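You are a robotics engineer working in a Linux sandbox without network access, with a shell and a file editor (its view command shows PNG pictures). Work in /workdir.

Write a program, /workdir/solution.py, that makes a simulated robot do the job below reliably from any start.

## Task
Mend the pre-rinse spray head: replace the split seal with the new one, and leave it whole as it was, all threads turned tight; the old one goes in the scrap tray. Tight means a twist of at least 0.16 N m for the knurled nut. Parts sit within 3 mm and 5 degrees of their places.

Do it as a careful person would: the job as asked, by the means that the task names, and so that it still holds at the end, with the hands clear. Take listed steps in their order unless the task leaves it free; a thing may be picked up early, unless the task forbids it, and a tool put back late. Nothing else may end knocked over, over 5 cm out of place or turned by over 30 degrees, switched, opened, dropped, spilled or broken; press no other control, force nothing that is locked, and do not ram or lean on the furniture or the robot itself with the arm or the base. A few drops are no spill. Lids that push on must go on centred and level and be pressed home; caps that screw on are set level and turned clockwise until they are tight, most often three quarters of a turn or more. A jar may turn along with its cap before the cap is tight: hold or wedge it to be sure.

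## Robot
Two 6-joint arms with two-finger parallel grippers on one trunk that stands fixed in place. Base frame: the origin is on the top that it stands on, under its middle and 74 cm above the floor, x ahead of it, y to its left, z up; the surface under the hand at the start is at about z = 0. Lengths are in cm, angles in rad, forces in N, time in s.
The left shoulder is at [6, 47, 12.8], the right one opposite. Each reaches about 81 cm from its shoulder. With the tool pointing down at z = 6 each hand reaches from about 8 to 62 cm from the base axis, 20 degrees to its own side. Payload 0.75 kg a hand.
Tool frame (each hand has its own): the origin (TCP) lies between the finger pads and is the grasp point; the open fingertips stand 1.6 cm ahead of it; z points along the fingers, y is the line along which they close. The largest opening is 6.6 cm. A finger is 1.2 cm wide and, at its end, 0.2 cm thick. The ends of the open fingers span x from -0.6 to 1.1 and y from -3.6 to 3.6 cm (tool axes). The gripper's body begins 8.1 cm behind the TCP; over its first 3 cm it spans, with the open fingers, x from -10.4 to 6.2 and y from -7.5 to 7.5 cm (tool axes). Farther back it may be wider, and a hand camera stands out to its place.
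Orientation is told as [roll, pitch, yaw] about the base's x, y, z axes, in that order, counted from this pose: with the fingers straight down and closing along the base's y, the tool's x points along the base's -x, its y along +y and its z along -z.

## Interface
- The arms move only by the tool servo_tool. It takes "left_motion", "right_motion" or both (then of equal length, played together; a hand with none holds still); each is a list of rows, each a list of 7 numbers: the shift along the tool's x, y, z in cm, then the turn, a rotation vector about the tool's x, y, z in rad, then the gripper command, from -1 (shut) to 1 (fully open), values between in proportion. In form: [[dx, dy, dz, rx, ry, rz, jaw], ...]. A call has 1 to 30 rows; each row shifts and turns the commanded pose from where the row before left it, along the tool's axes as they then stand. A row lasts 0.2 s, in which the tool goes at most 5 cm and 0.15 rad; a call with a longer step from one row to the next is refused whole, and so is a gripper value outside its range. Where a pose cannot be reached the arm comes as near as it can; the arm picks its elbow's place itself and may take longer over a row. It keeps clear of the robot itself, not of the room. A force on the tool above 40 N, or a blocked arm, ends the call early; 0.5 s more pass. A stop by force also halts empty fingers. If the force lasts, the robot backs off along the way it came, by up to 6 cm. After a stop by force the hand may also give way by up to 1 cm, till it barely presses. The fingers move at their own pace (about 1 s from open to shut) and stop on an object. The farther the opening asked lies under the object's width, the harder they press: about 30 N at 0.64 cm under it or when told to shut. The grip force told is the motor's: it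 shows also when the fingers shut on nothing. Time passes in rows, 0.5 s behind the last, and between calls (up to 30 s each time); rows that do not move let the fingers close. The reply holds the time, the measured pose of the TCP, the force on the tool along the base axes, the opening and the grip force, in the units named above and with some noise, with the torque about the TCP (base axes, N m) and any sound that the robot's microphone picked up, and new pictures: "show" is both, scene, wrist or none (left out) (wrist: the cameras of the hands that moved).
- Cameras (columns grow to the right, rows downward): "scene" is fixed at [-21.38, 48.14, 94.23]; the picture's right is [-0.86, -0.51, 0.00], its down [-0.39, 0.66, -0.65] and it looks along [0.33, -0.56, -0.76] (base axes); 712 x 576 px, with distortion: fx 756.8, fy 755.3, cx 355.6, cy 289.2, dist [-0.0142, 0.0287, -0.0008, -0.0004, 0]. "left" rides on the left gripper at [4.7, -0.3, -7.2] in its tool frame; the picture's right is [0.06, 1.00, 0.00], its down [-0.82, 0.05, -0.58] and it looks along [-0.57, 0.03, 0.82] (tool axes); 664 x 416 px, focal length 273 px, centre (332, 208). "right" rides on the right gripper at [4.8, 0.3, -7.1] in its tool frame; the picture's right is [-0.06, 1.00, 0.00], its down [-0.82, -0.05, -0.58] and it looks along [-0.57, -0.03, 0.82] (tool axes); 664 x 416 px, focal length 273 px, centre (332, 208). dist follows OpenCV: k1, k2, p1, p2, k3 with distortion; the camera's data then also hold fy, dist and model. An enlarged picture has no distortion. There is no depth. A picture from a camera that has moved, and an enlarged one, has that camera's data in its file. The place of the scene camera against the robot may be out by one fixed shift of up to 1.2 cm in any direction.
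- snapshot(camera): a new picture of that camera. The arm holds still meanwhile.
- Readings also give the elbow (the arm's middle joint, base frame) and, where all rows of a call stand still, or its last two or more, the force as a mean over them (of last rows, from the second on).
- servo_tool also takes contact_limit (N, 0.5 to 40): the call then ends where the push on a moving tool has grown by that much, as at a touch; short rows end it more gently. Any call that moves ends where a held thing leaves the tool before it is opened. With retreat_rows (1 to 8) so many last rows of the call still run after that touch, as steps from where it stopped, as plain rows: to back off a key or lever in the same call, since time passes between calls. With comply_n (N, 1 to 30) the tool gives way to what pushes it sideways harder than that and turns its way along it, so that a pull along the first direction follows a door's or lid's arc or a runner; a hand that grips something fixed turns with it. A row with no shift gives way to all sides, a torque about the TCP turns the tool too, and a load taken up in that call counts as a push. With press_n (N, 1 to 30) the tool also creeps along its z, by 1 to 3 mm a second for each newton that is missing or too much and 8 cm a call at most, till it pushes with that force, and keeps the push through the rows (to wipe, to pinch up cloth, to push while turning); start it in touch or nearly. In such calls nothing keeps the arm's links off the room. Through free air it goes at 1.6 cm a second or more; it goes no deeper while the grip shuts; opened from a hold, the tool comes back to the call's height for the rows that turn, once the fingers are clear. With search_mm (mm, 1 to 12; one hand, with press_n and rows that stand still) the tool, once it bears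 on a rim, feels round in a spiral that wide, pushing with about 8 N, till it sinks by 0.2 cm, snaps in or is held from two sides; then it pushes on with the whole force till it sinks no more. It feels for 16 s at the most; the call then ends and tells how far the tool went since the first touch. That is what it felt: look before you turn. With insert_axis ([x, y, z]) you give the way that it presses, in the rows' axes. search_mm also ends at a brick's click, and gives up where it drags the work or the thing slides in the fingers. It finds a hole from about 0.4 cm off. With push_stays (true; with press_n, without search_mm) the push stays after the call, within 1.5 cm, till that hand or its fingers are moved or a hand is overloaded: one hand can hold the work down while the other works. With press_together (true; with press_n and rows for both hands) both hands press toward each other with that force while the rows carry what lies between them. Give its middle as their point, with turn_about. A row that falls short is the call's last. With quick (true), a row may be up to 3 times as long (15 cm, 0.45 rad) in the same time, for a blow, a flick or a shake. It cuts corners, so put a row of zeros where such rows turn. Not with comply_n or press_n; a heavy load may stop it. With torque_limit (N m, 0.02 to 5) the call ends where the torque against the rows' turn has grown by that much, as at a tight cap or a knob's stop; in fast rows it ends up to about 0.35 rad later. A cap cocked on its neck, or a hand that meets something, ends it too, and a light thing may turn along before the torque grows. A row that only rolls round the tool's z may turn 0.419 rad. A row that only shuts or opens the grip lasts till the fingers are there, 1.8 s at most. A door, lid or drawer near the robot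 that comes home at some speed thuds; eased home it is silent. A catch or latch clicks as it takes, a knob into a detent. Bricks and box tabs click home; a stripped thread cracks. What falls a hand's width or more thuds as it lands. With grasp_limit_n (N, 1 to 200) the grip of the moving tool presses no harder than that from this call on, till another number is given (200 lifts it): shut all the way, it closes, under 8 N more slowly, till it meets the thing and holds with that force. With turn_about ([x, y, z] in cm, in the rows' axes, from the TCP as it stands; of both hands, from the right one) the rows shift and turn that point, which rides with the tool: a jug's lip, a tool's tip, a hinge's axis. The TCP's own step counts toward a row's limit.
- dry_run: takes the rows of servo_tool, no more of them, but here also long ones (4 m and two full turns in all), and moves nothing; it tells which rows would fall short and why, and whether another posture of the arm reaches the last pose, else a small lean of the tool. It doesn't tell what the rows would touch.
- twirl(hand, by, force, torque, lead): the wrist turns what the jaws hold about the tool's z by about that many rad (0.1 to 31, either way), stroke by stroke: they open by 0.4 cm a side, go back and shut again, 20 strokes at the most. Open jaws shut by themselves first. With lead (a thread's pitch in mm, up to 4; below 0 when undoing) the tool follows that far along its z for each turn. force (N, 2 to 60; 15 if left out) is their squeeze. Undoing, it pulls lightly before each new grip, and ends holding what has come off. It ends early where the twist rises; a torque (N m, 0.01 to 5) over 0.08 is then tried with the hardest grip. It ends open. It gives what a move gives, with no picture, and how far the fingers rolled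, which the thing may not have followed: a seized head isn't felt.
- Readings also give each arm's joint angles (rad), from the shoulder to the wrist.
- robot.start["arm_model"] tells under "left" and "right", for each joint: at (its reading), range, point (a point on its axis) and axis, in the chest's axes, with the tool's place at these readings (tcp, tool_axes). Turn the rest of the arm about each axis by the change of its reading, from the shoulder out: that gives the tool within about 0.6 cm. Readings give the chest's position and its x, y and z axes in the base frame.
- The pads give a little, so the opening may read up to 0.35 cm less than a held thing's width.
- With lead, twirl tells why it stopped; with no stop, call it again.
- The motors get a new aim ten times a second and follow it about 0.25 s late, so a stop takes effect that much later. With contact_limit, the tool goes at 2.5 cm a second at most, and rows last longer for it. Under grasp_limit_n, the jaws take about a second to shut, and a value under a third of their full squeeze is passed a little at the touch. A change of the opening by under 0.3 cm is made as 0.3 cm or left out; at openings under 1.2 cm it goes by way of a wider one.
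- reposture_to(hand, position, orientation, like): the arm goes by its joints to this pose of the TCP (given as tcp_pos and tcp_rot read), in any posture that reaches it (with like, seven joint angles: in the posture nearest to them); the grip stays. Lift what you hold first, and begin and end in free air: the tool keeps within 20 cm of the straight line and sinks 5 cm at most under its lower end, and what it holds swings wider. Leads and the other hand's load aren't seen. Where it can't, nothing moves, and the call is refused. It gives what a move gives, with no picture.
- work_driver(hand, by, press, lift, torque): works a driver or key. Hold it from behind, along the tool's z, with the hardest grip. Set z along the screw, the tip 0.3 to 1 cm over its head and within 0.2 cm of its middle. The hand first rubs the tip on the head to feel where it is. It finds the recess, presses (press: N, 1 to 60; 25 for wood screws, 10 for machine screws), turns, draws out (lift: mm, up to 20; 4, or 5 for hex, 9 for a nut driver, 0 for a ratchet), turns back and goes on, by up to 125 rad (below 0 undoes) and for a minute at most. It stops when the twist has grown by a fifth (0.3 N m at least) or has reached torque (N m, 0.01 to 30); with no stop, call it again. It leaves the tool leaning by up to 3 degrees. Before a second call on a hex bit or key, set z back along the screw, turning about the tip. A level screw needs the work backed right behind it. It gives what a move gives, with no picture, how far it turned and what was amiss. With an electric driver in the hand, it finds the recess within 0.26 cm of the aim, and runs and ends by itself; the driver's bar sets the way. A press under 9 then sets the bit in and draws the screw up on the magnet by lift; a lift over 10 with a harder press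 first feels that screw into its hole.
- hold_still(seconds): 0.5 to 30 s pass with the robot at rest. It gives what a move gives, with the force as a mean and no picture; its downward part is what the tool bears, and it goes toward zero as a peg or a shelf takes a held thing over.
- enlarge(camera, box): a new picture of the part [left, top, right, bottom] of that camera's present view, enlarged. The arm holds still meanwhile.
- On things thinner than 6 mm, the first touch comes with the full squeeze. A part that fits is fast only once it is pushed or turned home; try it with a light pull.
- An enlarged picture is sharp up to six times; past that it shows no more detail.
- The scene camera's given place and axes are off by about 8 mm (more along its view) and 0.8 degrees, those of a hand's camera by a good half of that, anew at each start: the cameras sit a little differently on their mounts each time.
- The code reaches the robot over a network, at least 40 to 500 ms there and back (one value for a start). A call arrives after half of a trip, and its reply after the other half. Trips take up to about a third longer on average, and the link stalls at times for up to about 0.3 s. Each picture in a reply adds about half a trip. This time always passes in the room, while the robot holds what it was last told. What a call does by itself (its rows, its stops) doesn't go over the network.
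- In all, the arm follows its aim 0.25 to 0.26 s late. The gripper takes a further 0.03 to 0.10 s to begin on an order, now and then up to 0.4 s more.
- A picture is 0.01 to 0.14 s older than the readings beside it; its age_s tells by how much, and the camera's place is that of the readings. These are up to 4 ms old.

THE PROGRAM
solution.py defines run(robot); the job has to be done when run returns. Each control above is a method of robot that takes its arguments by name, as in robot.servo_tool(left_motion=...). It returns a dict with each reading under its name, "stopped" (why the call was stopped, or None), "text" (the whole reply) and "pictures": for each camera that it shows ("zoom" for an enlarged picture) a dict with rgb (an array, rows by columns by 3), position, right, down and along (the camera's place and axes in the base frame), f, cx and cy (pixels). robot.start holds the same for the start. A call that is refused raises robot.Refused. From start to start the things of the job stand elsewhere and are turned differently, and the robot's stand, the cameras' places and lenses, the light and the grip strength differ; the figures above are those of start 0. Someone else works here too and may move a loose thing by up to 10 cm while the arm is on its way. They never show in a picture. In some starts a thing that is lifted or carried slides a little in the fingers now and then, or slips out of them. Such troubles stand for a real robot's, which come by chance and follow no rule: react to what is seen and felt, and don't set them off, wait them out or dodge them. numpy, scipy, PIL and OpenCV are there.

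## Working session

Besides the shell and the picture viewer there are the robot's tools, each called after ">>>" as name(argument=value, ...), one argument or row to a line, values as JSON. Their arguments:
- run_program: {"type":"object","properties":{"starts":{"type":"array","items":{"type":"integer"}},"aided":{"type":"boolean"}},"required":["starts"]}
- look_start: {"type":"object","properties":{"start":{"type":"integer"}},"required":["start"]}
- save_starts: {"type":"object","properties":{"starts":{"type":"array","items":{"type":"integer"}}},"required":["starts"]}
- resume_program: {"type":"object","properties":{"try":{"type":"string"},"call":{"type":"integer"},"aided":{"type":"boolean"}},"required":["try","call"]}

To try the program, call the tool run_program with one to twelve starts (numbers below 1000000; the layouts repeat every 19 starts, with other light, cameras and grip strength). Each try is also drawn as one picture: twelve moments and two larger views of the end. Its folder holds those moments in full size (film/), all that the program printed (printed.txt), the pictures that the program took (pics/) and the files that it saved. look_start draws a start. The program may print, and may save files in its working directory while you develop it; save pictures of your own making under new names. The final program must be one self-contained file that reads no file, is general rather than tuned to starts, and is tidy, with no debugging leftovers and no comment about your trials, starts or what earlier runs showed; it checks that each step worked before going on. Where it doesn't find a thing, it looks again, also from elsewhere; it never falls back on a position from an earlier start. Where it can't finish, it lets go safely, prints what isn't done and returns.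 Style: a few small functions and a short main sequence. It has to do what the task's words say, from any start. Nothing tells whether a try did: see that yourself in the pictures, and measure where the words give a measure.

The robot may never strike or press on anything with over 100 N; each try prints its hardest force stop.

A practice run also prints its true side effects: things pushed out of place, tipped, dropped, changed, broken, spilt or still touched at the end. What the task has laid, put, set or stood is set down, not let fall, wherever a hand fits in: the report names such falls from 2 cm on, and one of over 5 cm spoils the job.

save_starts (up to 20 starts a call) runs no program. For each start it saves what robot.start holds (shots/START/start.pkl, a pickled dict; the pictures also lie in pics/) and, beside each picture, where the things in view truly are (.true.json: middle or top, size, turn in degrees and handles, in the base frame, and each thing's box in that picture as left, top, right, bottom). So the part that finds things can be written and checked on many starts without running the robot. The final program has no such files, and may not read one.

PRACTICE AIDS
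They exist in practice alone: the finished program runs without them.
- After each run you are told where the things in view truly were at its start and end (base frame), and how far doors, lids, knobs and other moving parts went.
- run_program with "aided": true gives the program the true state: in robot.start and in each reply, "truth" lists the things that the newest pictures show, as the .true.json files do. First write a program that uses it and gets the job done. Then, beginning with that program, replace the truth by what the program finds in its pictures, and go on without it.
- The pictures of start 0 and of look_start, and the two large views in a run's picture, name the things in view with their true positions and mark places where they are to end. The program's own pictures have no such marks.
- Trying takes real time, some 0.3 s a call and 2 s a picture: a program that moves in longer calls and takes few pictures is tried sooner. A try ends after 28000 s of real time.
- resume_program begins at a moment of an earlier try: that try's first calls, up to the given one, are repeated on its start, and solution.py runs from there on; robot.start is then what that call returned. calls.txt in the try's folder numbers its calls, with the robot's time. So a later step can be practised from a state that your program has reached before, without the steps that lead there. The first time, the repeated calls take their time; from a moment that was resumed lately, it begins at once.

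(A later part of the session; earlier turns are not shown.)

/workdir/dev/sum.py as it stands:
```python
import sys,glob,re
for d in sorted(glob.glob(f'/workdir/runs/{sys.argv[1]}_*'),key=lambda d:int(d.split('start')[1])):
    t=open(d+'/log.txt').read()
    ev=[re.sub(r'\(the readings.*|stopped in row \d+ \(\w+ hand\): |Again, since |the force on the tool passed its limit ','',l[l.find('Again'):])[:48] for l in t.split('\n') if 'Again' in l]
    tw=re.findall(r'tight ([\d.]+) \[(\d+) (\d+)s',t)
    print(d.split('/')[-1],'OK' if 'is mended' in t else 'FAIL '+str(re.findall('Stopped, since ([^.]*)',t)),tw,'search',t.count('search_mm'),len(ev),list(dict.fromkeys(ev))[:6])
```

>>> run_program(
  starts=[1032,1037,1038,1039,1040,1041],
  aided=true,
)

```text
start 1032: the program ran to its end; ended at 761 s after 628 calls; force stops 0; side effects: none; picture: runs/091_start1032/film.png
truly, at the start (base frame, cm): new seal middle [5.5, -11.7, 0.5], turned 90.0 degrees; spray face middle [12.5, 2.0, 8.4], turned -90.0 degrees; bumper ring middle [12.5, 2.0, 7.7], turned -90.0 degrees; knurled nut middle [12.5, 2.0, 9.9], turned -90.0 degrees; spray scrap top [6.4, 22.8, 0.4], turned -95.0 degrees; leaflet middle [44.4, -4.4, 13.3], turned -80.0 degrees; scrap tray middle [6.4, 22.8, 1.3], turned -95.0 degrees
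truly, at the end (base frame, cm): spray face middle [12.5, 2.0, 8.4], turned -165.0 degrees; bumper ring middle [20.6, 24.2, 1.7], turned -90.0 degrees; knurled nut middle [19.8, 15.4, 1.3], turned 121.0 degrees; split seal middle [6.4, 22.9, 0.9], turned -97.0 degrees; spray scrap top [6.4, 22.8, 0.4], turned -95.0 degrees; tap spares box middle [51.5, -44.0, 5.0], turned -95.0 degrees; scrap tray middle [6.4, 22.8, 1.3], turned -95.0 degrees
Again, since the place for the spray face isn't free.
Again, since the fingers shut to 0.0 cm, not on the spray face.
Stopped, since the trial is over. Not done: fit the bumper ring, fit and tighten

start 1037: the program ran to its end; ended at 696 s after 565 calls; force stops 0; side effects: none; picture: runs/091_start1037/film.png
truly, at the start (base frame, cm): new seal middle [23.6, -19.6, 0.5], turned -61.0 degrees; spray face middle [12.5, -3.0, 8.4], turned -90.0 degrees; bumper ring middle [12.5, -3.0, 7.7], turned -90.0 degrees; knurled nut middle [12.5, -3.0, 9.9], turned -90.0 degrees; spray scrap top [7.9, 26.0, 0.4], turned -105.0 degrees; leaflet middle [51.1, -8.9, 13.3], turned -92.0 degrees; scrap tray middle [7.9, 26.0, 1.3], turned -105.0 degrees
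truly, at the end (base frame, cm): new seal middle [12.5, -3.0, 7.5], turned -69.0 degrees; spray face middle [12.5, -3.0, 8.4], turned -108.0 degrees; bumper ring middle [10.6, -16.5, 1.7], turned -90.0 degrees; knurled nut middle [18.1, -16.9, 1.1], turned 146.0 degrees; split seal middle [7.9, 26.1, 0.9], turned -77.0 degrees; spray scrap top [7.9, 26.0, 0.4], turned -105.0 degrees; tap spares box middle [51.5, -49.0, 5.0], turned -95.0 degrees; scrap tray middle [7.9, 26.0, 1.3], turned -105.0 degrees
Stopped, since the trial is over. Not done: fit the bumper ring, fit and tighten

start 1038: the program ran to its end; ended at 768 s after 657 calls; force stops 0; side effects: none; picture: runs/091_start1038/film.png
truly, at the start (base frame, cm): new seal middle [20.1, -10.7, 0.5], turned -40.0 degrees; spray face middle [27.5, -13.0, 8.4], turned -90.0 degrees; bumper ring middle [27.5, -13.0, 7.7], turned -90.0 degrees; knurled nut middle [27.5, -13.0, 9.9], turned -90.0 degrees; spray scrap top [24.1, 15.1, 0.4], turned -77.0 degrees; scrap tray middle [24.1, 15.1, 1.3], turned -77.0 degrees; leaflet middle [60.9, -7.3, 13.3], turned -96.0 degrees
truly, at the end (base frame, cm): new seal middle [27.5, -13.0, 7.5], turned -38.0 degrees; spray face middle [27.5, -13.1, 8.4], turned -90.0 degrees; bumper ring middle [16.8, -23.6, 1.7], turned -93.0 degrees; knurled nut middle [22.8, -27.9, 1.1], turned 146.0 degrees; split seal middle [24.0, 15.2, 0.9], turned -105.0 degrees; spray scrap top [24.1, 15.1, 0.4], turned -77.0 degrees; scrap tray middle [24.1, 15.1, 1.3], turned -77.0 degrees
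Again, since the spray face is no longer under the hand.
Again, since the spray face wasn't where it was last seen.
Stopped, since the trial is over. Not done: fit the bumper ring, fit and tighten

start 1039: the program ran to its end; ended at 939 s after 559 calls; force stops 0; side effects: none; picture: runs/091_start1039/film.png
truly, at the start (base frame, cm): new seal middle [13.5, -11.2, 0.5], turned -158.0 degrees; spray face middle [32.5, -8.0, 8.4], turned -90.0 degrees; bumper ring middle [32.5, -8.0, 7.7], turned -90.0 degrees; knurled nut middle [32.5, -8.0, 9.9], turned -90.0 degrees; spray scrap top [22.9, 5.4, 0.4], turned -120.0 degrees; scrap tray middle [22.9, 5.4, 1.3], turned -120.0 degrees; leaflet middle [59.5, -14.4, 13.3], turned -107.0 degrees
truly, at the end (base frame, cm): spray face middle [32.5, -8.0, 8.4], turned -103.0 degrees; bumper ring middle [29.7, -23.1, 1.7], turned -90.0 degrees; knurled nut middle [22.1, -21.5, 1.1], turned 143.0 degrees; split seal middle [22.8, 5.4, 0.9], turned -74.0 degrees; spray scrap top [22.9, 5.4, 0.4], turned -120.0 degrees
Stopped, since the trial is over. Not done: fit the bumper ring, fit and tighten

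start 1040: the program ran to its end; ended at 693 s after 532 calls; force stops 0; side effects: none; picture: runs/091_start1040/film.png
truly, at the start (base frame, cm): new seal middle [12.6, -9.2, 0.5], turned 152.0 degrees; spray face middle [22.5, 2.0, 8.4], turned -90.0 degrees; bumper ring middle [22.5, 2.0, 7.7], turned -90.0 degrees; knurled nut middle [22.5, 2.0, 9.9], turned -90.0 degrees; spray scrap top [19.7, 31.0, 0.4], turned -116.0 degrees; scrap tray middle [19.7, 31.0, 1.3], turned -116.0 degrees; leaflet middle [56.7, 3.6, 13.3], turned -87.0 degrees; tap spares box middle [61.5, -44.0, 5.0], turned -95.0 degrees
truly, at the end (base frame, cm): spray face middle [22.5, 2.0, 8.4], turned -90.0 degrees; bumper ring middle [15.0, 14.2, 1.7], turned -95.0 degrees; knurled nut middle [20.9, 15.7, 1.1], turned 148.0 degrees; split seal middle [19.4, 31.1, 0.9], turned -101.0 degrees; spray scrap top [19.7, 31.0, 0.4], turned -116.0 degrees; scrap tray middle [19.7, 31.0, 1.3], turned -116.0 degrees; tap spares box middle [61.5, -44.0, 5.0], turned -95.0 degrees
Stopped, since the trial is over. Not done: fit the bumper ring, fit and tighten

start 1041: the program ran to its end; ended at 658 s after 512 calls; force stops 0; side effects: none; picture: runs/091_start1041/film.png
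truly, at the start (base frame, cm): new seal middle [12.0, -19.2, 0.5], turned -101.0 degrees; spray face middle [17.5, -8.0, 8.4], turned -90.0 degrees; bumper ring middle [17.5, -8.0, 7.7], turned -90.0 degrees; knurled nut middle [17.5, -8.0, 9.9], turned -90.0 degrees; spray scrap top [24.5, 8.8, 0.4], turned -62.0 degrees; scrap tray middle [24.5, 8.8, 1.3], turned -62.0 degrees; leaflet middle [52.5, -15.8, 13.3], turned -105.0 degrees; tap spares box middle [56.5, -54.0, 5.0], turned -95.0 degrees
truly, at the end (base frame, cm): spray face middle [17.5, -8.0, 8.4], turned -45.0 degrees; bumper ring middle [20.5, -30.6, 1.7], turned -91.0 degrees; knurled nut middle [20.4, -21.6, 1.1], turned 119.0 degrees; split seal middle [24.6, 8.9, 0.9], turned -76.0 degrees; spray scrap top [24.5, 8.8, 0.4], turned -62.0 degrees; tap spares box middle [56.5, -54.0, 5.0], turned -95.0 degrees; leaflet middle [52.5, -15.8, 13.3], turned -105.0 degrees
Stopped, since the trial is over. Not done: fit the bumper ring, fit and tighten
```

```bash
cd /workdir && for s in 1032 1037 1038 1039 1040 1041; do echo == $s; sed -n '/INJECT/,$p' runs/091_start$s/log.txt | grep -A4 "  place" | grep "held\|sight\|place\|creep" | sed 's/.*place/P/; s/.*held spray face [0-9.]* \(.*\) w .*tilt/H/; s/.*sight.*tilt/->/; s/ F .*//' | tr '\n' ' ' | cut -c1-400; echo; done
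```

```text
== 1032
P [ 3.2 11.5  0. ] 0 H 40 P for the spray face isn't free. P [ 3.2 11.5  0. ] 0 H 40 P for the spray face isn't free. P [27.2 14.5  0. ] 0 H 42    creep False [ 0.02 -0.03 -0.07] -> 180 P [16.7 14.5  0. ] 0 H 141    creep True [-0.04 -0.02 -0.07] P [27.2 14.5  0. ] 0 H 139    creep False [ 0.02 -0.02 -0.08] -> 0 

== 1037
P [  4.4 -20.7   0. ] 0 H 40    creep False [-0.02 -0.   -0.34] P [  4.4 -20.7   0. ] 0 H 143    creep False [-0.08  0.11 -0.11] 

== 1038
P [ 10.6 -15.1   0. ] 0 H 41    creep False [-0.06 -0.04 -0.18] -> 180 P [ 10.6 -15.1   0. ] 0 H 139    creep False [-0.04  0.02 -0.2 ] -> 0 

== 1039
P [ 17.4 -14.5   0. ] 0 H 43    creep False [-0.04  0.04 -0.22] -> 180 P [ 17.4 -14.5   0. ] 0 H 143    creep False [-0.07  0.05 -0.16] -> 0 

== 1040
P [ 9.1 15.5  0. ] 0 H 41    creep False [-0.05 -0.1  -0.22] -> 180 P [ 9.1 15.5  0. ] 0 H 139    creep False [-0.03  0.04 -0.16] -> 0 

== 1041
P [ 10.9 -20.    0. ] 0 H 39    creep False [-0.01  0.01 -0.2 ] -> 180 P [ 10.9 -20.    0. ] 0 H 138    creep False [-0.04  0.02 -0.11] -> 0 
```

```bash
cd /workdir && cp -r src src_091 && dev/mk
```

```text
1356 solution.py
```

>>> run_program(
  starts=[220,221,222,223,224,225,226,227,228,229,230,231],
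)

```text
start 220: the program ran to its end; ended at 1133 s after 715 calls; force stops 0; side effects: none; picture: runs/092_start220/film.png
truly, at the start (base frame, cm): new seal middle [23.6, -19.6, 0.5], turned -61.0 degrees; spray face middle [12.5, -3.0, 8.4], turned -90.0 degrees; bumper ring middle [12.5, -3.0, 7.7], turned -90.0 degrees; knurled nut middle [12.5, -3.0, 9.9], turned -90.0 degrees; spray scrap top [7.9, 26.0, 0.4], turned -105.0 degrees; leaflet middle [51.1, -8.9, 13.3], turned -93.0 degrees; scrap tray middle [7.9, 26.0, 1.3], turned -105.0 degrees
truly, at the end (base frame, cm): spray face middle [12.5, -3.1, 8.4], turned -67.0 degrees; bumper ring middle [12.5, -3.0, 7.7], turned -90.0 degrees; knurled nut middle [12.5, -3.0, 9.9], turned 102.0 degrees; split seal middle [7.9, 25.9, 0.9], turned -76.0 degrees; spray scrap top [7.9, 26.0, 0.4], turned -105.0 degrees; tap spares box middle [51.5, -49.0, 5.0], turned -95.0 degrees; scrap tray middle [7.9, 26.0, 1.3], turned -105.0 degrees
Again, since the spray face is no longer under the hand.
The spray head is mended.

start 221: the program ran to its end; ended at 1142 s after 774 calls; force stops 0; side effects: none; picture: runs/092_start221/film.png
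truly, at the start (base frame, cm): new seal middle [20.1, -10.7, 0.5], turned -40.0 degrees; spray face middle [27.5, -13.0, 8.4], turned -90.0 degrees; bumper ring middle [27.5, -13.0, 7.7], turned -90.0 degrees; knurled nut middle [27.5, -13.0, 9.9], turned -90.0 degrees; spray scrap top [24.1, 15.1, 0.4], turned -77.0 degrees; scrap tray middle [24.1, 15.1, 1.3], turned -77.0 degrees; leaflet middle [60.9, -7.3, 13.3], turned -96.0 degrees
truly, at the end (base frame, cm): spray face middle [27.5, -13.1, 8.4], turned -88.0 degrees; bumper ring middle [27.5, -13.0, 7.7], turned -88.0 degrees; knurled nut middle [27.5, -13.0, 9.9], turned 75.0 degrees; split seal middle [24.0, 15.1, 0.9], turned -82.0 degrees; spray scrap top [24.1, 15.1, 0.4], turned -77.0 degrees; scrap tray middle [24.1, 15.1, 1.3], turned -77.0 degrees
Again, since the split seal slipped out of the fingers.
Again, since the spray face is no longer under the hand.
The spray head is mended.

start 222: the program ran to its end; ended at 1171 s after 757 calls; force stops 0; side effects: none; picture: runs/092_start222/film.png
truly, at the start (base frame, cm): new seal middle [13.5, -11.2, 0.5], turned -158.0 degrees; spray face middle [32.5, -8.0, 8.4], turned -90.0 degrees; bumper ring middle [32.5, -8.0, 7.7], turned -90.0 degrees; knurled nut middle [32.5, -8.0, 9.9], turned -90.0 degrees; spray scrap top [22.9, 5.4, 0.4], turned -120.0 degrees; scrap tray middle [22.9, 5.4, 1.3], turned -120.0 degrees; leaflet middle [59.5, -14.4, 13.3], turned -107.0 degrees
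truly, at the end (base frame, cm): spray face middle [32.5, -8.0, 8.4], turned -94.0 degrees; bumper ring middle [32.5, -8.0, 7.7], turned -87.0 degrees; knurled nut middle [32.5, -8.0, 9.9], turned 81.0 degrees; split seal middle [22.7, 5.4, 0.9], turned -45.0 degrees; spray scrap top [22.9, 5.4, 0.4], turned -120.0 degrees
The spray head is mended.

start 223: the program ran to its end; ended at 1001 s after 774 calls; force stops 0; side effects: none; picture: runs/092_start223/film.png
truly, at the start (base frame, cm): new seal middle [12.7, -9.2, 0.5], turned 152.0 degrees; spray face middle [22.5, 2.0, 8.4], turned -90.0 degrees; bumper ring middle [22.5, 2.0, 7.7], turned -90.0 degrees; knurled nut middle [22.5, 2.0, 9.9], turned -90.0 degrees; spray scrap top [19.7, 31.0, 0.4], turned -116.0 degrees; leaflet middle [56.7, 3.6, 13.3], turned -87.0 degrees; scrap tray middle [19.7, 31.0, 1.3], turned -116.0 degrees
truly, at the end (base frame, cm): spray face middle [22.5, 2.1, 8.4], turned -94.0 degrees; bumper ring middle [22.5, 2.0, 7.7], turned -92.0 degrees; knurled nut middle [22.5, 2.0, 9.9], turned 114.0 degrees; split seal middle [19.5, 31.1, 0.9], turned -76.0 degrees; spray scrap top [19.7, 31.0, 0.4], turned -116.0 degrees; scrap tray middle [19.7, 31.0, 1.3], turned -116.0 degrees; tap spares box middle [61.5, -44.0, 5.0], turned -95.0 degrees
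The spray head is mended.

start 224: the program ran to its end; ended at 955 s after 769 calls; force stops 0; side effects: none; picture: runs/092_start224/film.png
truly, at the start (base frame, cm): new seal middle [12.0, -19.2, 0.5], turned -101.0 degrees; spray face middle [17.5, -8.0, 8.4], turned -90.0 degrees; bumper ring middle [17.5, -8.0, 7.7], turned -90.0 degrees; knurled nut middle [17.5, -8.0, 9.9], turned -90.0 degrees; spray scrap top [24.5, 8.8, 0.4], turned -62.0 degrees; leaflet middle [52.5, -15.8, 13.3], turned -105.0 degrees; scrap tray middle [24.5, 8.8, 1.3], turned -62.0 degrees
truly, at the end (base frame, cm): spray face middle [17.5, -8.1, 8.4], turned -101.0 degrees; bumper ring middle [17.5, -8.0, 7.7], turned -93.0 degrees; knurled nut middle [17.5, -8.0, 9.9], turned 75.0 degrees; split seal middle [24.4, 8.8, 0.9], turned -75.0 degrees; spray scrap top [24.5, 8.8, 0.4], turned -62.0 degrees; tap spares box middle [56.5, -54.0, 5.0], turned -95.0 degrees
Again, since the bumper ring slipped out of the fingers.
Again, since the spray face slipped out of the fingers.
The spray head is mended.

start 225: the program ran to its end; ended at 945 s after 718 calls; force stops 0; side effects: none; picture: runs/092_start225/film.png
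truly, at the start (base frame, cm): new seal middle [33.6, 8.1, 0.5], turned 70.0 degrees; spray face middle [22.5, 2.0, 8.4], turned -90.0 degrees; bumper ring middle [22.5, 2.0, 7.7], turned -90.0 degrees; knurled nut middle [22.5, 2.0, 9.9], turned -90.0 degrees; spray scrap top [10.4, 15.5, 0.4], turned -88.0 degrees; leaflet middle [59.7, 12.5, 13.3], turned -97.0 degrees; scrap tray middle [10.4, 15.5, 1.3], turned -88.0 degrees
truly, at the end (base frame, cm): spray face middle [22.5, 2.0, 8.4], turned -154.0 degrees; bumper ring middle [22.5, 2.0, 7.7], turned -90.0 degrees; knurled nut middle [22.5, 2.0, 9.9], turned 91.0 degrees; split seal middle [10.4, 15.5, 0.9], turned -77.0 degrees; spray scrap top [10.4, 15.5, 0.4], turned -88.0 degrees; tap spares box middle [61.5, -44.0, 5.0], turned -95.0 degrees
Again, since the spray face is no longer under the hand.
The spray head is mended.

start 226: the program ran to its end; ended at 1038 s after 735 calls; force stops 0; side effects: none; picture: runs/092_start226/film.png
truly, at the start (base frame, cm): new seal middle [7.6, -13.5, 0.5], turned 163.0 degrees; spray face middle [12.5, 7.0, 8.4], turned -90.0 degrees; bumper ring middle [12.5, 7.0, 7.7], turned -90.0 degrees; knurled nut middle [12.5, 7.0, 9.9], turned -90.0 degrees; spray scrap top [11.9, 25.7, 0.4], turned -106.0 degrees; leaflet middle [44.4, 13.4, 13.3], turned -104.0 degrees; tap spares box middle [51.5, -39.0, 5.0], turned -95.0 degrees; scrap tray middle [11.9, 25.7, 1.3], turned -106.0 degrees
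truly, at the end (base frame, cm): spray face middle [12.5, 7.1, 8.4], turned -95.0 degrees; bumper ring middle [12.5, 7.0, 7.7], turned -89.0 degrees; knurled nut middle [12.5, 7.0, 9.9], turned 81.0 degrees; split seal middle [11.8, 25.8, 0.9], turned -76.0 degrees; spray scrap top [11.9, 25.7, 0.4], turned -106.0 degrees; tap spares box middle [51.5, -39.0, 5.0], turned -95.0 degrees; scrap tray middle [11.9, 25.7, 1.3], turned -106.0 degrees; leaflet middle [44.4, 13.4, 13.3], turned -104.0 degrees
The spray head is mended.

start 227: the program ran to its end; ended at 971 s after 724 calls; force stops 0; side effects: none; picture: runs/092_start227/film.png
truly, at the start (base frame, cm): new seal middle [16.0, -20.8, 0.5], turned 78.0 degrees; spray face middle [22.5, -13.0, 8.4], turned -90.0 degrees; bumper ring middle [22.5, -13.0, 7.7], turned -90.0 degrees; knurled nut middle [22.5, -13.0, 9.9], turned -90.0 degrees; spray scrap top [20.6, 10.9, 0.4], turned -56.0 degrees
truly, at the end (base frame, cm): spray face middle [22.5, -13.0, 8.4], turned -94.0 degrees; bumper ring middle [22.5, -13.0, 7.7], turned -89.0 degrees; knurled nut middle [22.5, -13.0, 9.9], turned 77.0 degrees; split seal middle [20.5, 10.9, 0.9], turned -75.0 degrees; spray scrap top [20.6, 10.9, 0.4], turned -56.0 degrees; tap spares box middle [61.5, -59.0, 5.0], turned -95.0 degrees; scrap tray middle [20.6, 10.9, 1.3], turned -56.0 degrees
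The spray head is mended.

start 228: the program ran to its end; ended at 901 s after 732 calls; force stops 0; side effects: none; picture: runs/092_start228/film.png
truly, at the start (base frame, cm): new seal middle [6.5, -14.9, 0.5], turned -117.0 degrees; spray face middle [17.5, -8.0, 8.4], turned -90.0 degrees; bumper ring middle [17.5, -8.0, 7.7], turned -90.0 degrees; knurled nut middle [17.5, -8.0, 9.9], turned -90.0 degrees; spray scrap top [15.1, 6.9, 0.4], turned -110.0 degrees; leaflet middle [53.6, -8.1, 13.3], turned -86.0 degrees; tap spares box middle [56.5, -54.0, 5.0], turned -95.0 degrees
truly, at the end (base frame, cm): spray face middle [17.5, -8.1, 8.4], turned -94.0 degrees; bumper ring middle [17.5, -8.0, 7.7], turned -87.0 degrees; knurled nut middle [17.5, -8.0, 9.9], turned 80.0 degrees; split seal middle [14.8, 6.9, 0.9], turned 6.0 degrees; spray scrap top [15.1, 6.9, 0.4], turned -110.0 degrees; tap spares box middle [56.5, -54.0, 5.0], turned -95.0 degrees
The spray head is mended.

start 229: the program ran to its end; ended at 1028 s after 840 calls; force stops 0; side effects: none; picture: runs/092_start229/film.png
truly, at the start (base frame, cm): new seal middle [10.2, -14.7, 0.5], turned 115.0 degrees; spray face middle [12.5, 7.0, 8.4], turned -90.0 degrees; bumper ring middle [12.5, 7.0, 7.7], turned -90.0 degrees; knurled nut middle [12.5, 7.0, 9.9], turned -90.0 degrees; spray scrap top [3.6, 24.9, 0.4], turned -74.0 degrees; tap spares box middle [51.5, -39.0, 5.0], turned -95.0 degrees; leaflet middle [45.2, 11.0, 13.3], turned -106.0 degrees
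truly, at the end (base frame, cm): spray face middle [12.6, 7.0, 8.4], turned -96.0 degrees; bumper ring middle [12.5, 7.0, 7.7], turned -91.0 degrees; knurled nut middle [12.5, 7.0, 9.9], turned 81.0 degrees; split seal middle [3.6, 25.1, 0.9], turned -90.0 degrees; spray scrap top [3.6, 24.9, 0.4], turned -74.0 degrees; tap spares box middle [51.5, -39.0, 5.0], turned -95.0 degrees; scrap tray middle [3.6, 24.9, 1.3], turned -74.0 degrees; leaflet middle [45.2, 11.0, 13.3], turned -106.0 degrees
The spray head is mended.

start 230: the program ran to its end; ended at 857 s after 693 calls; force stops 0; side effects: none; picture: runs/092_start230/film.png
truly, at the start (base frame, cm): new seal middle [14.7, -24.7, 0.5], turned 139.0 degrees; spray face middle [12.5, -8.0, 8.4], turned -90.0 degrees; bumper ring middle [12.5, -8.0, 7.7], turned -90.0 degrees; knurled nut middle [12.5, -8.0, 9.9], turned -90.0 degrees; spray scrap top [16.7, 8.6, 0.4], turned -112.0 degrees; tap spares box middle [51.5, -54.0, 5.0], turned -95.0 degrees
truly, at the end (base frame, cm): spray face middle [12.4, -8.0, 8.4], turned -92.0 degrees; bumper ring middle [12.5, -8.0, 7.7], turned -91.0 degrees; knurled nut middle [12.5, -8.0, 9.9], turned 81.0 degrees; split seal middle [16.6, 8.7, 0.9], turned -86.0 degrees; spray scrap top [16.7, 8.6, 0.4], turned -112.0 degrees; tap spares box middle [51.5, -54.0, 5.0], turned -95.0 degrees
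The spray head is mended.

start 231: the program ran to its end; ended at 867 s after 723 calls; force stops 0; side effects: none; picture: runs/092_start231/film.png
truly, at the start (base frame, cm): new seal middle [25.4, -6.5, 0.5], turned 41.0 degrees; spray face middle [17.5, -3.0, 8.4], turned -90.0 degrees; bumper ring middle [17.5, -3.0, 7.7], turned -90.0 degrees; knurled nut middle [17.5, -3.0, 9.9], turned -90.0 degrees; spray scrap top [13.7, 11.6, 0.4], turned -74.0 degrees; leaflet middle [46.2, -8.4, 13.3], turned -75.0 degrees; scrap tray middle [13.7, 11.6, 1.3], turned -74.0 degrees
truly, at the end (base frame, cm): spray face middle [17.5, -3.1, 8.4], turned -123.0 degrees; bumper ring middle [17.5, -3.0, 7.7], turned -90.0 degrees; knurled nut middle [17.5, -3.0, 9.9], turned 77.0 degrees; split seal middle [13.6, 11.8, 0.9], turned -89.0 degrees; spray scrap top [13.7, 11.6, 0.4], turned -74.0 degrees; tap spares box middle [56.5, -49.0, 5.0], turned -95.0 degrees
Again, since the spray face is no longer under the hand.
Again, since the spray face wasn't where it was last seen.
The spray head is mended.
```

```bash
cd /workdir && python3 dev/sum.py 092 | cut -c1-220
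```

```text
092_start220 OK [('0.35', '692', '1087')] search 1 1 ['the spray face is no longer under the hand.']
092_start221 OK [('0.38', '749', '1098')] search 2 2 ['the split seal slipped out of the fingers.', 'the spray face is no longer under the hand.']
092_start222 OK [('0.29', '734', '1125')] search 0 0 []
092_start223 OK [('0.31', '757', '974')] search 0 0 []
092_start224 OK [('0.31', '744', '916')] search 1 2 ['the bumper ring slipped out of the fingers.', 'the spray face slipped out of the fingers.']
092_start225 OK [('0.36', '702', '920')] search 1 1 ['the spray face is no longer under the hand.']
092_start226 OK [('0.29', '718', '1011')] search 2 0 []
092_start227 OK [('0.31', '700', '931')] search 1 0 []
092_start228 OK [('0.43', '709', '862')] search 0 0 []
092_start229 OK [('0.31', '824', '1005')] search 0 0 []
092_start230 OK [('0.29', '671', '820')] search 1 0 []
092_start231 OK [('0.31', '701', '830')] search 2 2 ['the spray face is no longer under the hand.', "the spray face wasn't where it was last seen."]
```

```bash
cd /workdir && dev/mk final && wc -l solution.py && awk 'length>120' solution.py | head && sed -n 1,420p solution.py
```

```text
1240 solution.py
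1240 solution.py
"""Mend the pre-rinse spray head: strip it, swap the seal and build it up again.

Things are found by laying their outlines on pictures. The vice is the landmark against which each hand's true
pose is measured. Every step looks or feels for its result, and is begun afresh where it went amiss.

Lengths are in cm and angles in rad. Poses are 4 x 4 matrices in the base frame.
"""
import re
from contextlib import suppress
from itertools import product

import cv2
import numpy as np
from numpy.linalg import inv, norm
from scipy.ndimage import map_coordinates
from scipy.spatial.transform import Rotation

UP = np.array([0.0, 0.0, 1.0])
DOWN = np.diag([-1.0, 1.0, -1.0])
TIP = 1.6                # fingertips ahead of the TCP
PAD = 0.3                # middle of a fingertip along the tool's x
CAMERA = (6.2, 0, -6.7)  # outermost point of a hand's camera
FOREHAND = 20.2          # wrist to TCP
LIMB = 30.3              # upper arm and forearm
REACH = 58.8             # shoulder to wrist, with some bend left in the elbow
TRAVEL = 16.0            # TCP height at which a held part clears the spray head
LOW = 6.6                # and at which it clears the tray's rim
SLACK = np.array([0.0017, 0.013, 0.003, 0, 0, 0])    # half the dead band of each joint
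PLAY = np.array([0.05, 0.02, 0.02, 0.05, 0.05, 0.05, 1, 1, 0.3])    # how far each joint and the base may be misread
MIDDLE = np.array([22.0, 0.0, 0.0])                  # of the bench within reach
WIDE = (30, 24, 16, 10, 6, 4, 3, 3)                  # pixels searched in the rounds of a fit from a rough guess
CELL = 0.1                                           # grid of the first guesses
BLUR = 0.15                                          # pixels by which all edges may seem to lie out or in
STUD_TOP = 10.2          # above the bench
LEAN = 0.68              # of the hand at the most, to right a part that has tumbled
ASKEW = 0.22             # tilt in the fingers beyond which a part is laid down and taken anew
STROKE = 2.6             # turn of the wrist in one stroke
TWIST = 0.24             # N m on the nut, over and above the wrist's own friction


class Retry(Exception):
    """A step went amiss and can be begun afresh."""


class GiveUp(Exception):
    """The job can't be finished."""


# ---------------------------------------------------------------- geometry
def frame(position=(0, 0, 0), axes=np.eye(3)):
    pose = np.eye(4)
    pose[:3, :3], pose[:3, 3] = axes, position
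    return pose


def turn(vector):
    return Rotation.from_rotvec(vector).as_matrix()


def level(place, z, yaw=0.0):
    """An upright pose at a height over a place."""
    return frame((place[0], place[1], z), turn(UP * yaw))


def heading(pose):
    return np.arctan2(-pose[0, 1], pose[1, 1])


def apply(pose, points):
    return np.asarray(points) @ pose[:3, :3].T + pose[:3, 3]


def tilt_of(pose):
    return np.arccos(np.clip(pose[2, 2], -1, 1))


def slant(held):
    """The lean that the hand needs to have a part upright, from the part's pose in the tool frame."""
    return np.arctan2(held[0, 2], -held[2, 2])


def gap(start, end):
    """The shift and the turn, in base axes, that lead from one pose to another."""
    return np.r_[end[:3, 3] - start[:3, 3], Rotation.from_matrix(end[:3, :3] @ start[:3, :3].T).as_rotvec()]


def shifted(pose, step):
    """The pose after a shift and, if the step has six numbers, a turn, both in base axes."""
    step = np.r_[step, 0, 0, 0]
    return frame(pose[:3, 3] + step[:3], turn(step[3:6]) @ pose[:3, :3])


def apart(one, other):
    return norm(one[:2, 3] - other[:2, 3])


def square(middle, half, cell):
    """A level grid of points."""
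    steps = np.arange(-half, half + cell / 2, cell)
    return np.stack(np.meshgrid(steps, steps, 0), axis=-1)[:, :, 0] + middle


def hover(place, z=TRAVEL, yaw=0.0, lean=0.0):
    """The tool's pose over a place, with the fingers down."""
    return level(place, z, yaw) @ frame(axes=DOWN @ turn([0, lean, 0]))


def backed(tool, height):
    """The tool drawn back along its own axis to this height."""
    return tool @ frame((0, 0, (height - tool[2, 3]) / tool[2, 2]))


# ---------------------------------------------------------------- shapes
# An edge is a row of nine numbers: a point, the tangent there and the way out of the thing.
def line(start, end, outward, count):
    start, end = np.array(start, float), np.array(end, float)
    return np.hstack([np.linspace(start, end, count), np.tile(end - start, (count, 1)), np.tile(outward, (count, 1))])


def circle(radius, z, count=48):
    angle = np.arange(count) * 2 * np.pi / count
    radial = np.c_[np.cos(angle), np.sin(angle), 0 * angle]
    return np.hstack([radial * radius + UP * z, np.cross(UP, radial), radial])


def hole(radius, z, count):
    return circle(radius, z, count) * np.repeat([1, 1, -1], 3)


def barrel(eye, radius, low, high, count=48, sides=0):
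    """The silhouette of a cylinder round the z axis."""
    rim = circle(radius, 0, count)
    facing = rim[:, 6:] @ eye > radius
    rim[:, 2] = np.where(facing == (eye[2] > (low + high) / 2), low, high)
    edges, distance = [rim], norm(eye[:2])
    for sign in (-1, 1) if sides and distance > radius else ():
        angle = np.arctan2(eye[1], eye[0]) + sign * np.arccos(radius / distance)
        radial = np.array([np.cos(angle), np.sin(angle), 0])
        edges.append(line(radial * radius + UP * low, radial * radius + UP * high, radial, sides + 2)[1:-1])
    return np.vstack(edges)


def slab(eye, half_x, half_y, low, high, corner):
    """The silhouette of a flat box, short of its corners."""
    edges = []
    for normal in np.array([(1, 0, 0), (-1, 0, 0), (0, 1, 0), (0, -1, 0)]):
        half, length = (half_x, half_y - corner) if normal[0] else (half_y, half_x - corner)
        middle = normal * half + UP * (low if eye @ normal > half else high)
        along = np.cross(UP, normal) * length
        edges.append(line(middle - along, middle + along, normal, int(4 * length)))
    return np.vstack(edges)


def beside(eye, edges, radius, low, high):
    """The edges whose line of sight misses a cylinder round the z axis."""
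    rays = edges[:, :3] + np.linspace(-0.3, 1, 130)[:, None, None] * (eye - edges[:, :3])
    return edges[~((norm(rays[..., :2], axis=2) < radius) & (rays[..., 2] > low) & (rays[..., 2] < high)).any(axis=0)]


def placed(pose, edges):
    return (edges.reshape(-1, 3, 3) @ pose[:3, :3].T).reshape(-1, 9) + np.r_[pose[:3, 3], np.zeros(6)]


def finger_outline(width):
    near, far = np.array([0.792, width / 2, TIP]), np.array([-0.173, width / 2, TIP])
    inner, outer = np.array([-0.353, 0.1, -1]), np.array([0.208, 0.417, -1])
    back = near + [0, 0.2, 0]
    one = np.vstack([line(far + [0.15, 0, 0], near - [0.15, 0, 0], (0, -1, 0), 8),
                     line(far + 0.2 * inner, far + 3 * inner, (-1, -1, 0), 14),
                     line(back + 0.2 * outer, back + 2.2 * outer, (1, 0, 0), 12)])
    return [("dark", np.vstack([one, one * np.tile([1, -1, 1], 3)]))]


def patch(back, x_from, x_to, y_from, y_to, cell=1.2):
    """Points of the tool frame on a cross-section this far behind the fingertips."""
    xs, ys = (np.linspace(a, b, 2 + int((b - a) / cell)) for a, b in ((x_from, x_to), (y_from, y_to)))
    return np.array([(x, y, TIP - back) for x in xs for y in ys])


def finger_points(width):
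    cuts = ((0, -0.2, 0.8, 0.2), (1, -0.55, 1, 0.65), (2, -0.9, 1.25, 1.05), (3, -1.25, 1.45, 1.5),
            (4, -1.7, 1.7, 1.9), (5, -2.2, 2.1, 2.3), (6, -3, 2.6, 2.7), (7, -3.7, 3.2, 2.8))
    return np.vstack([patch(back, a, b, width / 2 + back / 10, width / 2 + thick) for back, a, b, thick in cuts])


def hand_points(width):
    """Points on the fingers, the gripper's body, the camera and the wrist."""
    half = np.vstack([finger_points(width), patch(8.5, -3.7, 3.7, 0, 7.6), patch(8.3, 4, 6.2, 0, 1.6)]
                     + [patch(back, -10.4, -3.7, 0, 2.5) for back in (10, 13, 16)]
                     + [patch(back, -5, 5, 0, 5, 2.5) for back in (12, 15, 18, 21)])
    return np.vstack([half, half * [1, -1, 1]])


def crowding(points, blocks, margin):
    """How far sets of points come within a margin of blocks (pose, half length, half width, rounding, height)."""
    total = 0.0
    for pose, half_x, half_y, rounding, height in blocks:
        local = apply(inv(pose), points)
        past = np.abs(local[..., :2]) - (half_x, half_y)
        aside = norm(np.maximum(past, 0), axis=-1) + np.minimum(past.max(axis=-1), 0) - rounding
        least = np.maximum(aside, local[..., 2] - height).min(axis=-1)
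        total = total + np.maximum(margin - least, 0) ** 2 / margin + 5 * (least < 0)
    return total


# ---------------------------------------------------------------- things
class Part:
    """A round part, with its origin in the middle of its underside."""
    stances = [np.eye(4)]    # the turns of it that look different when it stands upright
    tumbles = ()             # tilts and headings at which it can also come to rest
    elusive = False          # other things can pass for it when tumbled, so it is sought so only after a fall
    odds = 1.0               # for it to be upside down, where it also looks upright
    soft = False
    plain = 0.6              # share of its outline that has to show
    reaches = (5, 4, 3, 2, 2)    # pixels searched in the rounds of a fit
    play = 0.0               # how far above its seat it may stand on the stud
    waist = 0.5              # share of its height at which the fingers bear
    flare = 0.0              # by how much the bore's radius is greater at the underside

    def __init__(self, name, colour, radius, bore, height, seat, entry, grip):
        self.name, self.colour, self.radius, self.bore, self.height = name, colour, radius, bore, height
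        self.seat, self.entry = seat, entry    # height of the underside when fitted, and where the fit begins
        self.grip = grip                       # height of the fingertips on it
        self.opening = min(2 * radius + 1.6, 6.6)
        self.least = 0.7 * radius if self.soft else 2 * radius - 0.6    # narrowest opening that can hold it
        self.pose, self.squash, self.moved, self.fallen = None, 1.0, False, False
        self.misses = []                       # poses at which it wasn't seen
        self.tries = []                        # its pose and the tool's in approaches that failed

    @property
    def rests(self):
        """The ways in which it may be lying on the origin."""
        if self.elusive and (self.pose[2, 3] > 5 or not self.fallen and tilt_of(self.pose) < ASKEW):
            return self.stances
        return self.stances + [self.resting(level((0, 0), 0, yaw) @ frame(axes=turn([0, tilt, 0])), np.zeros(3))
                               for tilt, yaw in self.tumbles]

    def hull(self):
        return np.vstack([circle(self.radius, z, 16)[:, :3] for z in (0, self.height)]) * (1, self.squash, 1)

    def resting(self, pose, place):
        """The pose, shifted so that the part lies on a place."""
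        hull = apply(pose, self.hull())
        return shifted(pose, place - np.r_[hull[:, :2].mean(axis=0), hull[:, 2].min()])

    def middle(self):
        return apply(self.pose, UP * self.waist * self.height)

    def foot(self):
        return np.r_[self.middle()[:2], apply(self.pose, self.hull())[:, 2].min()]

    def top(self):
        return apply(self.pose, self.hull())[:, 2].max()

    def grasp(self, yaw, lean, aside):
        """The tool's pose that has the fingertips on both sides of the part, so far aside of its middle."""
        z = max(self.middle()[2] + self.grip - self.waist * self.height, self.foot()[2] + 0.33)
        return hover(self.middle(), z, yaw, lean) @ frame((0.6 * np.sin(lean) - PAD, aside, -TIP))

    def lean_for(self, held):
        """The lean of the hand that lays it down, from its pose in the tool frame."""
        return np.clip(slant(held), -LEAN, LEAN)

    def mouth(self, eye):
        """The near rim of the bore, at the end that faces the eye."""
        radius, z = (self.bore, self.height) if eye[2] > self.height / 2 else (self.bore + self.flare, 0)
        rim = hole(radius, z, 16 + 8 * int(2 * self.bore))
        return rim[(rim[:, 6:] @ eye <= 0) & (abs(eye[2]) > 0.5 * norm(eye))]

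    def blocks(self):
        return [(level(self.middle(), 0), 0, 0, self.radius, self.top())]


class Seal(Part):
    """A rubber ring; it is flattened along its y while the fingers hold it."""
    soft = True
    flank = 0.2              # its foot doesn't stand out from its shadow
    tumbles = [(np.pi / 2, yaw) for yaw in np.arange(8) * np.pi / 8]

    def outline(self, eye):
        outside = barrel(eye, self.radius, self.flank, self.height, sides=int(2 * self.height) + 1)
        return [(self.colour, np.vstack([outside, self.mouth(eye)]) * np.tile([1, self.squash, 1], 3))]


class Worn(Seal):
    elusive = True


class Bumper(Seal):
    flank, flare = 0.0, 0.46
    tumbles = [(np.pi, 0)] + [(np.pi / 2, yaw) for yaw in np.arange(16) * np.pi / 8]


class Nut(Part):
    """A knurled drum on a narrower collar. Seen end on, the drum's flank only mirrors what is near."""
    tumbles = [(np.pi, 0)] + [(tilt, yaw) for tilt in (1.15, np.pi / 2) for yaw in np.arange(16) * np.pi / 8]
    play, waist, collar = 0.7, 0.72, 0.9

    def outline(self, eye):
        low, high, sides = self.collar, self.height, 5
        if abs(eye[2]) > 1.2 * norm(eye[:2]):
            low, high, sides = (high, high, 0) if eye[2] > 0 else (low, low, 0)
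        drum = beside(eye, barrel(eye, self.radius, low, high, 48, sides), self.collar, 0, self.collar)
        collar = barrel(eye, self.collar, 0, self.collar, 32, sides)
        collar = beside(eye, collar, self.radius, self.collar - 0.1, self.height)
        upturned = [("any", circle(self.collar, 0))] * bool(-eye[2] > norm(eye[:2]))
        return [(self.colour, np.vstack([drum, collar, self.mouth(eye)]))] + upturned


class Face(Part):
    """The chrome disc mirrors what is near. It is known by its spray holes, from afar or below by bore and rim."""
    elusive, odds, tumbles = True, 0.01, [(np.pi, 0)]
    stances = [level((0, 0), 0, yaw) for yaw in np.arange(12) * np.pi / 36]

    def outline(self, eye):
        if norm(eye) > 18 or eye[2] < 0:
            z = self.height * (eye[2] > 0)
            return [(self.colour, circle(self.bore - 0.05, z, 16)), ("any", circle(self.radius, z, 32))]
        holes = np.vstack([circle(1.70, self.height, 18), circle(1.35, self.height, 12)]) * np.repeat([1, 0, 0], 3)
        return [(self.colour, (holes[:, None] + circle(0.1, 0, 4)).reshape(-1, 9))]

    def lean_for(self, held):
        """If upside down, it is turned on its rim till it topples upright or, short of that, laid as it was."""
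        if -2.53 < slant(held) < -2:
            return -1.3
        return np.clip(np.arctan(np.tan(slant(held))), -LEAN, LEAN)


class Tray:
    name, colour, height, floor, plain, reaches = "scrap tray", "orange", 2.5, 0.4, 0.7, WIDE
    stances = rests = [level((0, 0), 0, yaw) for yaw in np.arange(-8, 8) * np.pi / 16]
    pose, misses, tries = None, [], []

    def outline(self, eye):
        return [(self.colour, slab(eye, 6.5, 5.0, 1.2, self.height, 1.2))]

    def foot(self):
        return self.pose[:3, 3]

    def blocks(self):
        ends = [(self.pose @ frame((x, 0, 0)), 0, 4.7, 0.3, self.height) for x in (-6.2, 6.2)]
        sides = [(self.pose @ frame((0, y, 0)), 6.2, 0, 0.3, self.height) for y in (-4.7, 4.7)]
        return [(self.pose, 6.5, 5.0, 0, self.floor)] + ends + sides


class Head:
    """The spray head in its vice: origin on the bench under the stud, handle along x."""
    name, colour, height = "spray head", "dark", 0.638
    handle = frame((0, 0, 2.638), turn([0, np.pi / 2, 0]))
    stances = [np.eye(4)]
    pose, misses = None, []

    def outline(self, eye):
        plate = slab(eye, 4.5, 7.0, 0, self.height, 0.4)
        plate = plate[(plate[:, 0] < 0) | (np.abs(plate[:, 1]) > 2.2)]
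        bolts = [hole(0.53, 1.07, 12) + np.r_[x, y, np.zeros(7)] for x in (-3.2, 3.2) for y in (-5.8, 5.8)]
        grip = placed(self.handle, barrel(apply(inv(self.handle), eye), 1.385, 5.21, 14.84, 16, 16))
        return [(colour, beside(eye, edges, 3.1, 5.5, 9.6))
                for colour, edges in (("dark", np.vstack([plate, *bolts])), ("blue", grip[np.abs(grip[:, 7]) > 0.5]))]

    def blocks(self):
        """The plate, the jaws, the body, the stud, the handle, its lever, and in steps what stands beyond it."""
        along = self.pose @ frame((8.5, 0, 0))
        beyond = [(self.pose @ frame((x + 15, 0, 0)), 15, 60, 0, height) for x, height in ((22, 4), (26, 12), (31, 27))]
        return [(self.pose, 4.5, 7, 0, 0.8), (self.pose, 2.2, 3.1, 0, 5), (self.pose, 0, 0, 2.9, 9.4),
                (self.pose, 0, 0, 0.5, STUD_TOP), (along, 6.5, 0, 1.4, 4), (along, 6.5, 0, 0.6, 7.2)] + beyond


# ---------------------------------------------------------------- pictures
def probes(edges):
    """The points of edges, and those a small step along them and a small step out of them."""
    return [edges[:, :3] + step for step in (0, 0.002 * edges[:, 3:6], 0.01 * edges[:, 6:])]


def outward(points, along, out):
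    """Unit normals of a flat outline, given a step along it and a step out of it from each point."""
    normal = (along - points)[:, ::-1] * [1, -1]
    side = np.sign(((out - points) * normal).sum(axis=1, keepdims=True))
    return normal * side / (norm(normal, axis=1, keepdims=True) + 1e-12)


class Picture:
    """A camera's picture, as maps in which each kind of thing stands out."""

    def __init__(self, data):
        self.rgb = cv2.GaussianBlur(data["rgb"].astype(np.float32), (0, 0), 0.7)
        red, green, blue = cv2.split(self.rgb)
        warmth = np.log((red + 8) ** 2 / (green + 8) / (blue + 8))
        warmth -= np.percentile(warmth, 25)    # the bench is cool and light, the split seal a little warmer and dark
        umber = np.minimum.reduce([4 * warmth, 2.1 - 1.5 * warmth, 2 - 2 * red / np.percentile(green, 75)]).clip(0, 0.8)
        self.maps = {"dark": -np.log(self.rgb.max(axis=2) + 8), "blue": (blue - red) / 110,
                     "brass": (1.07 * green - 0.2 * red - blue) / 80, "red": (red - green) / 160,
                     "orange": (red - blue) / 250, "umber": cv2.morphologyEx(umber, cv2.MORPH_OPEN, np.ones((3, 3)))}
        self.maps["any"] = self.maps["dark"]    # for edges that may be darker on either side
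        self.focal = np.array([data["f"], data.get("fy", data["f"])])
        self.centre = np.array([data["cx"], data["cy"]]) - 0.5
        axes = Rotation.from_matrix(np.c_[data["right"], data["down"], data["along"]]).as_matrix()
        self.pose = frame(data["position"], axes)
        self.free = np.zeros(red.shape, np.uint8)
        self.free[4:-4, 4:-4] = 1

    def project(self, points):
        local = apply(inv(self.pose), points)
        return local[..., :2] / np.maximum(local[..., 2:], 0.1) * self.focal + self.centre

    def gaze(self):
        """The point of the bench in the middle of the picture."""
        return self.pose[:3, 3] - self.pose[:3, 2] * self.pose[2, 3] / self.pose[2, 2]

    @staticmethod
    def read(layer, pixels, order=1):
        return map_coordinates(layer, [pixels[..., 1], pixels[..., 0]], order=order, mode="nearest")

    def blank(self, points, margin=3):
        """Leave the hull of these points out of all later searches."""
        hull = cv2.convexHull(np.clip(self.project(points), -5000, 5000).astype(np.int32))
        cv2.fillConvexPoly(self.free, hull, 0)
        cv2.polylines(self.free, [hull], True, 0, 2 * margin)

    def bare(self, points, around):
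```

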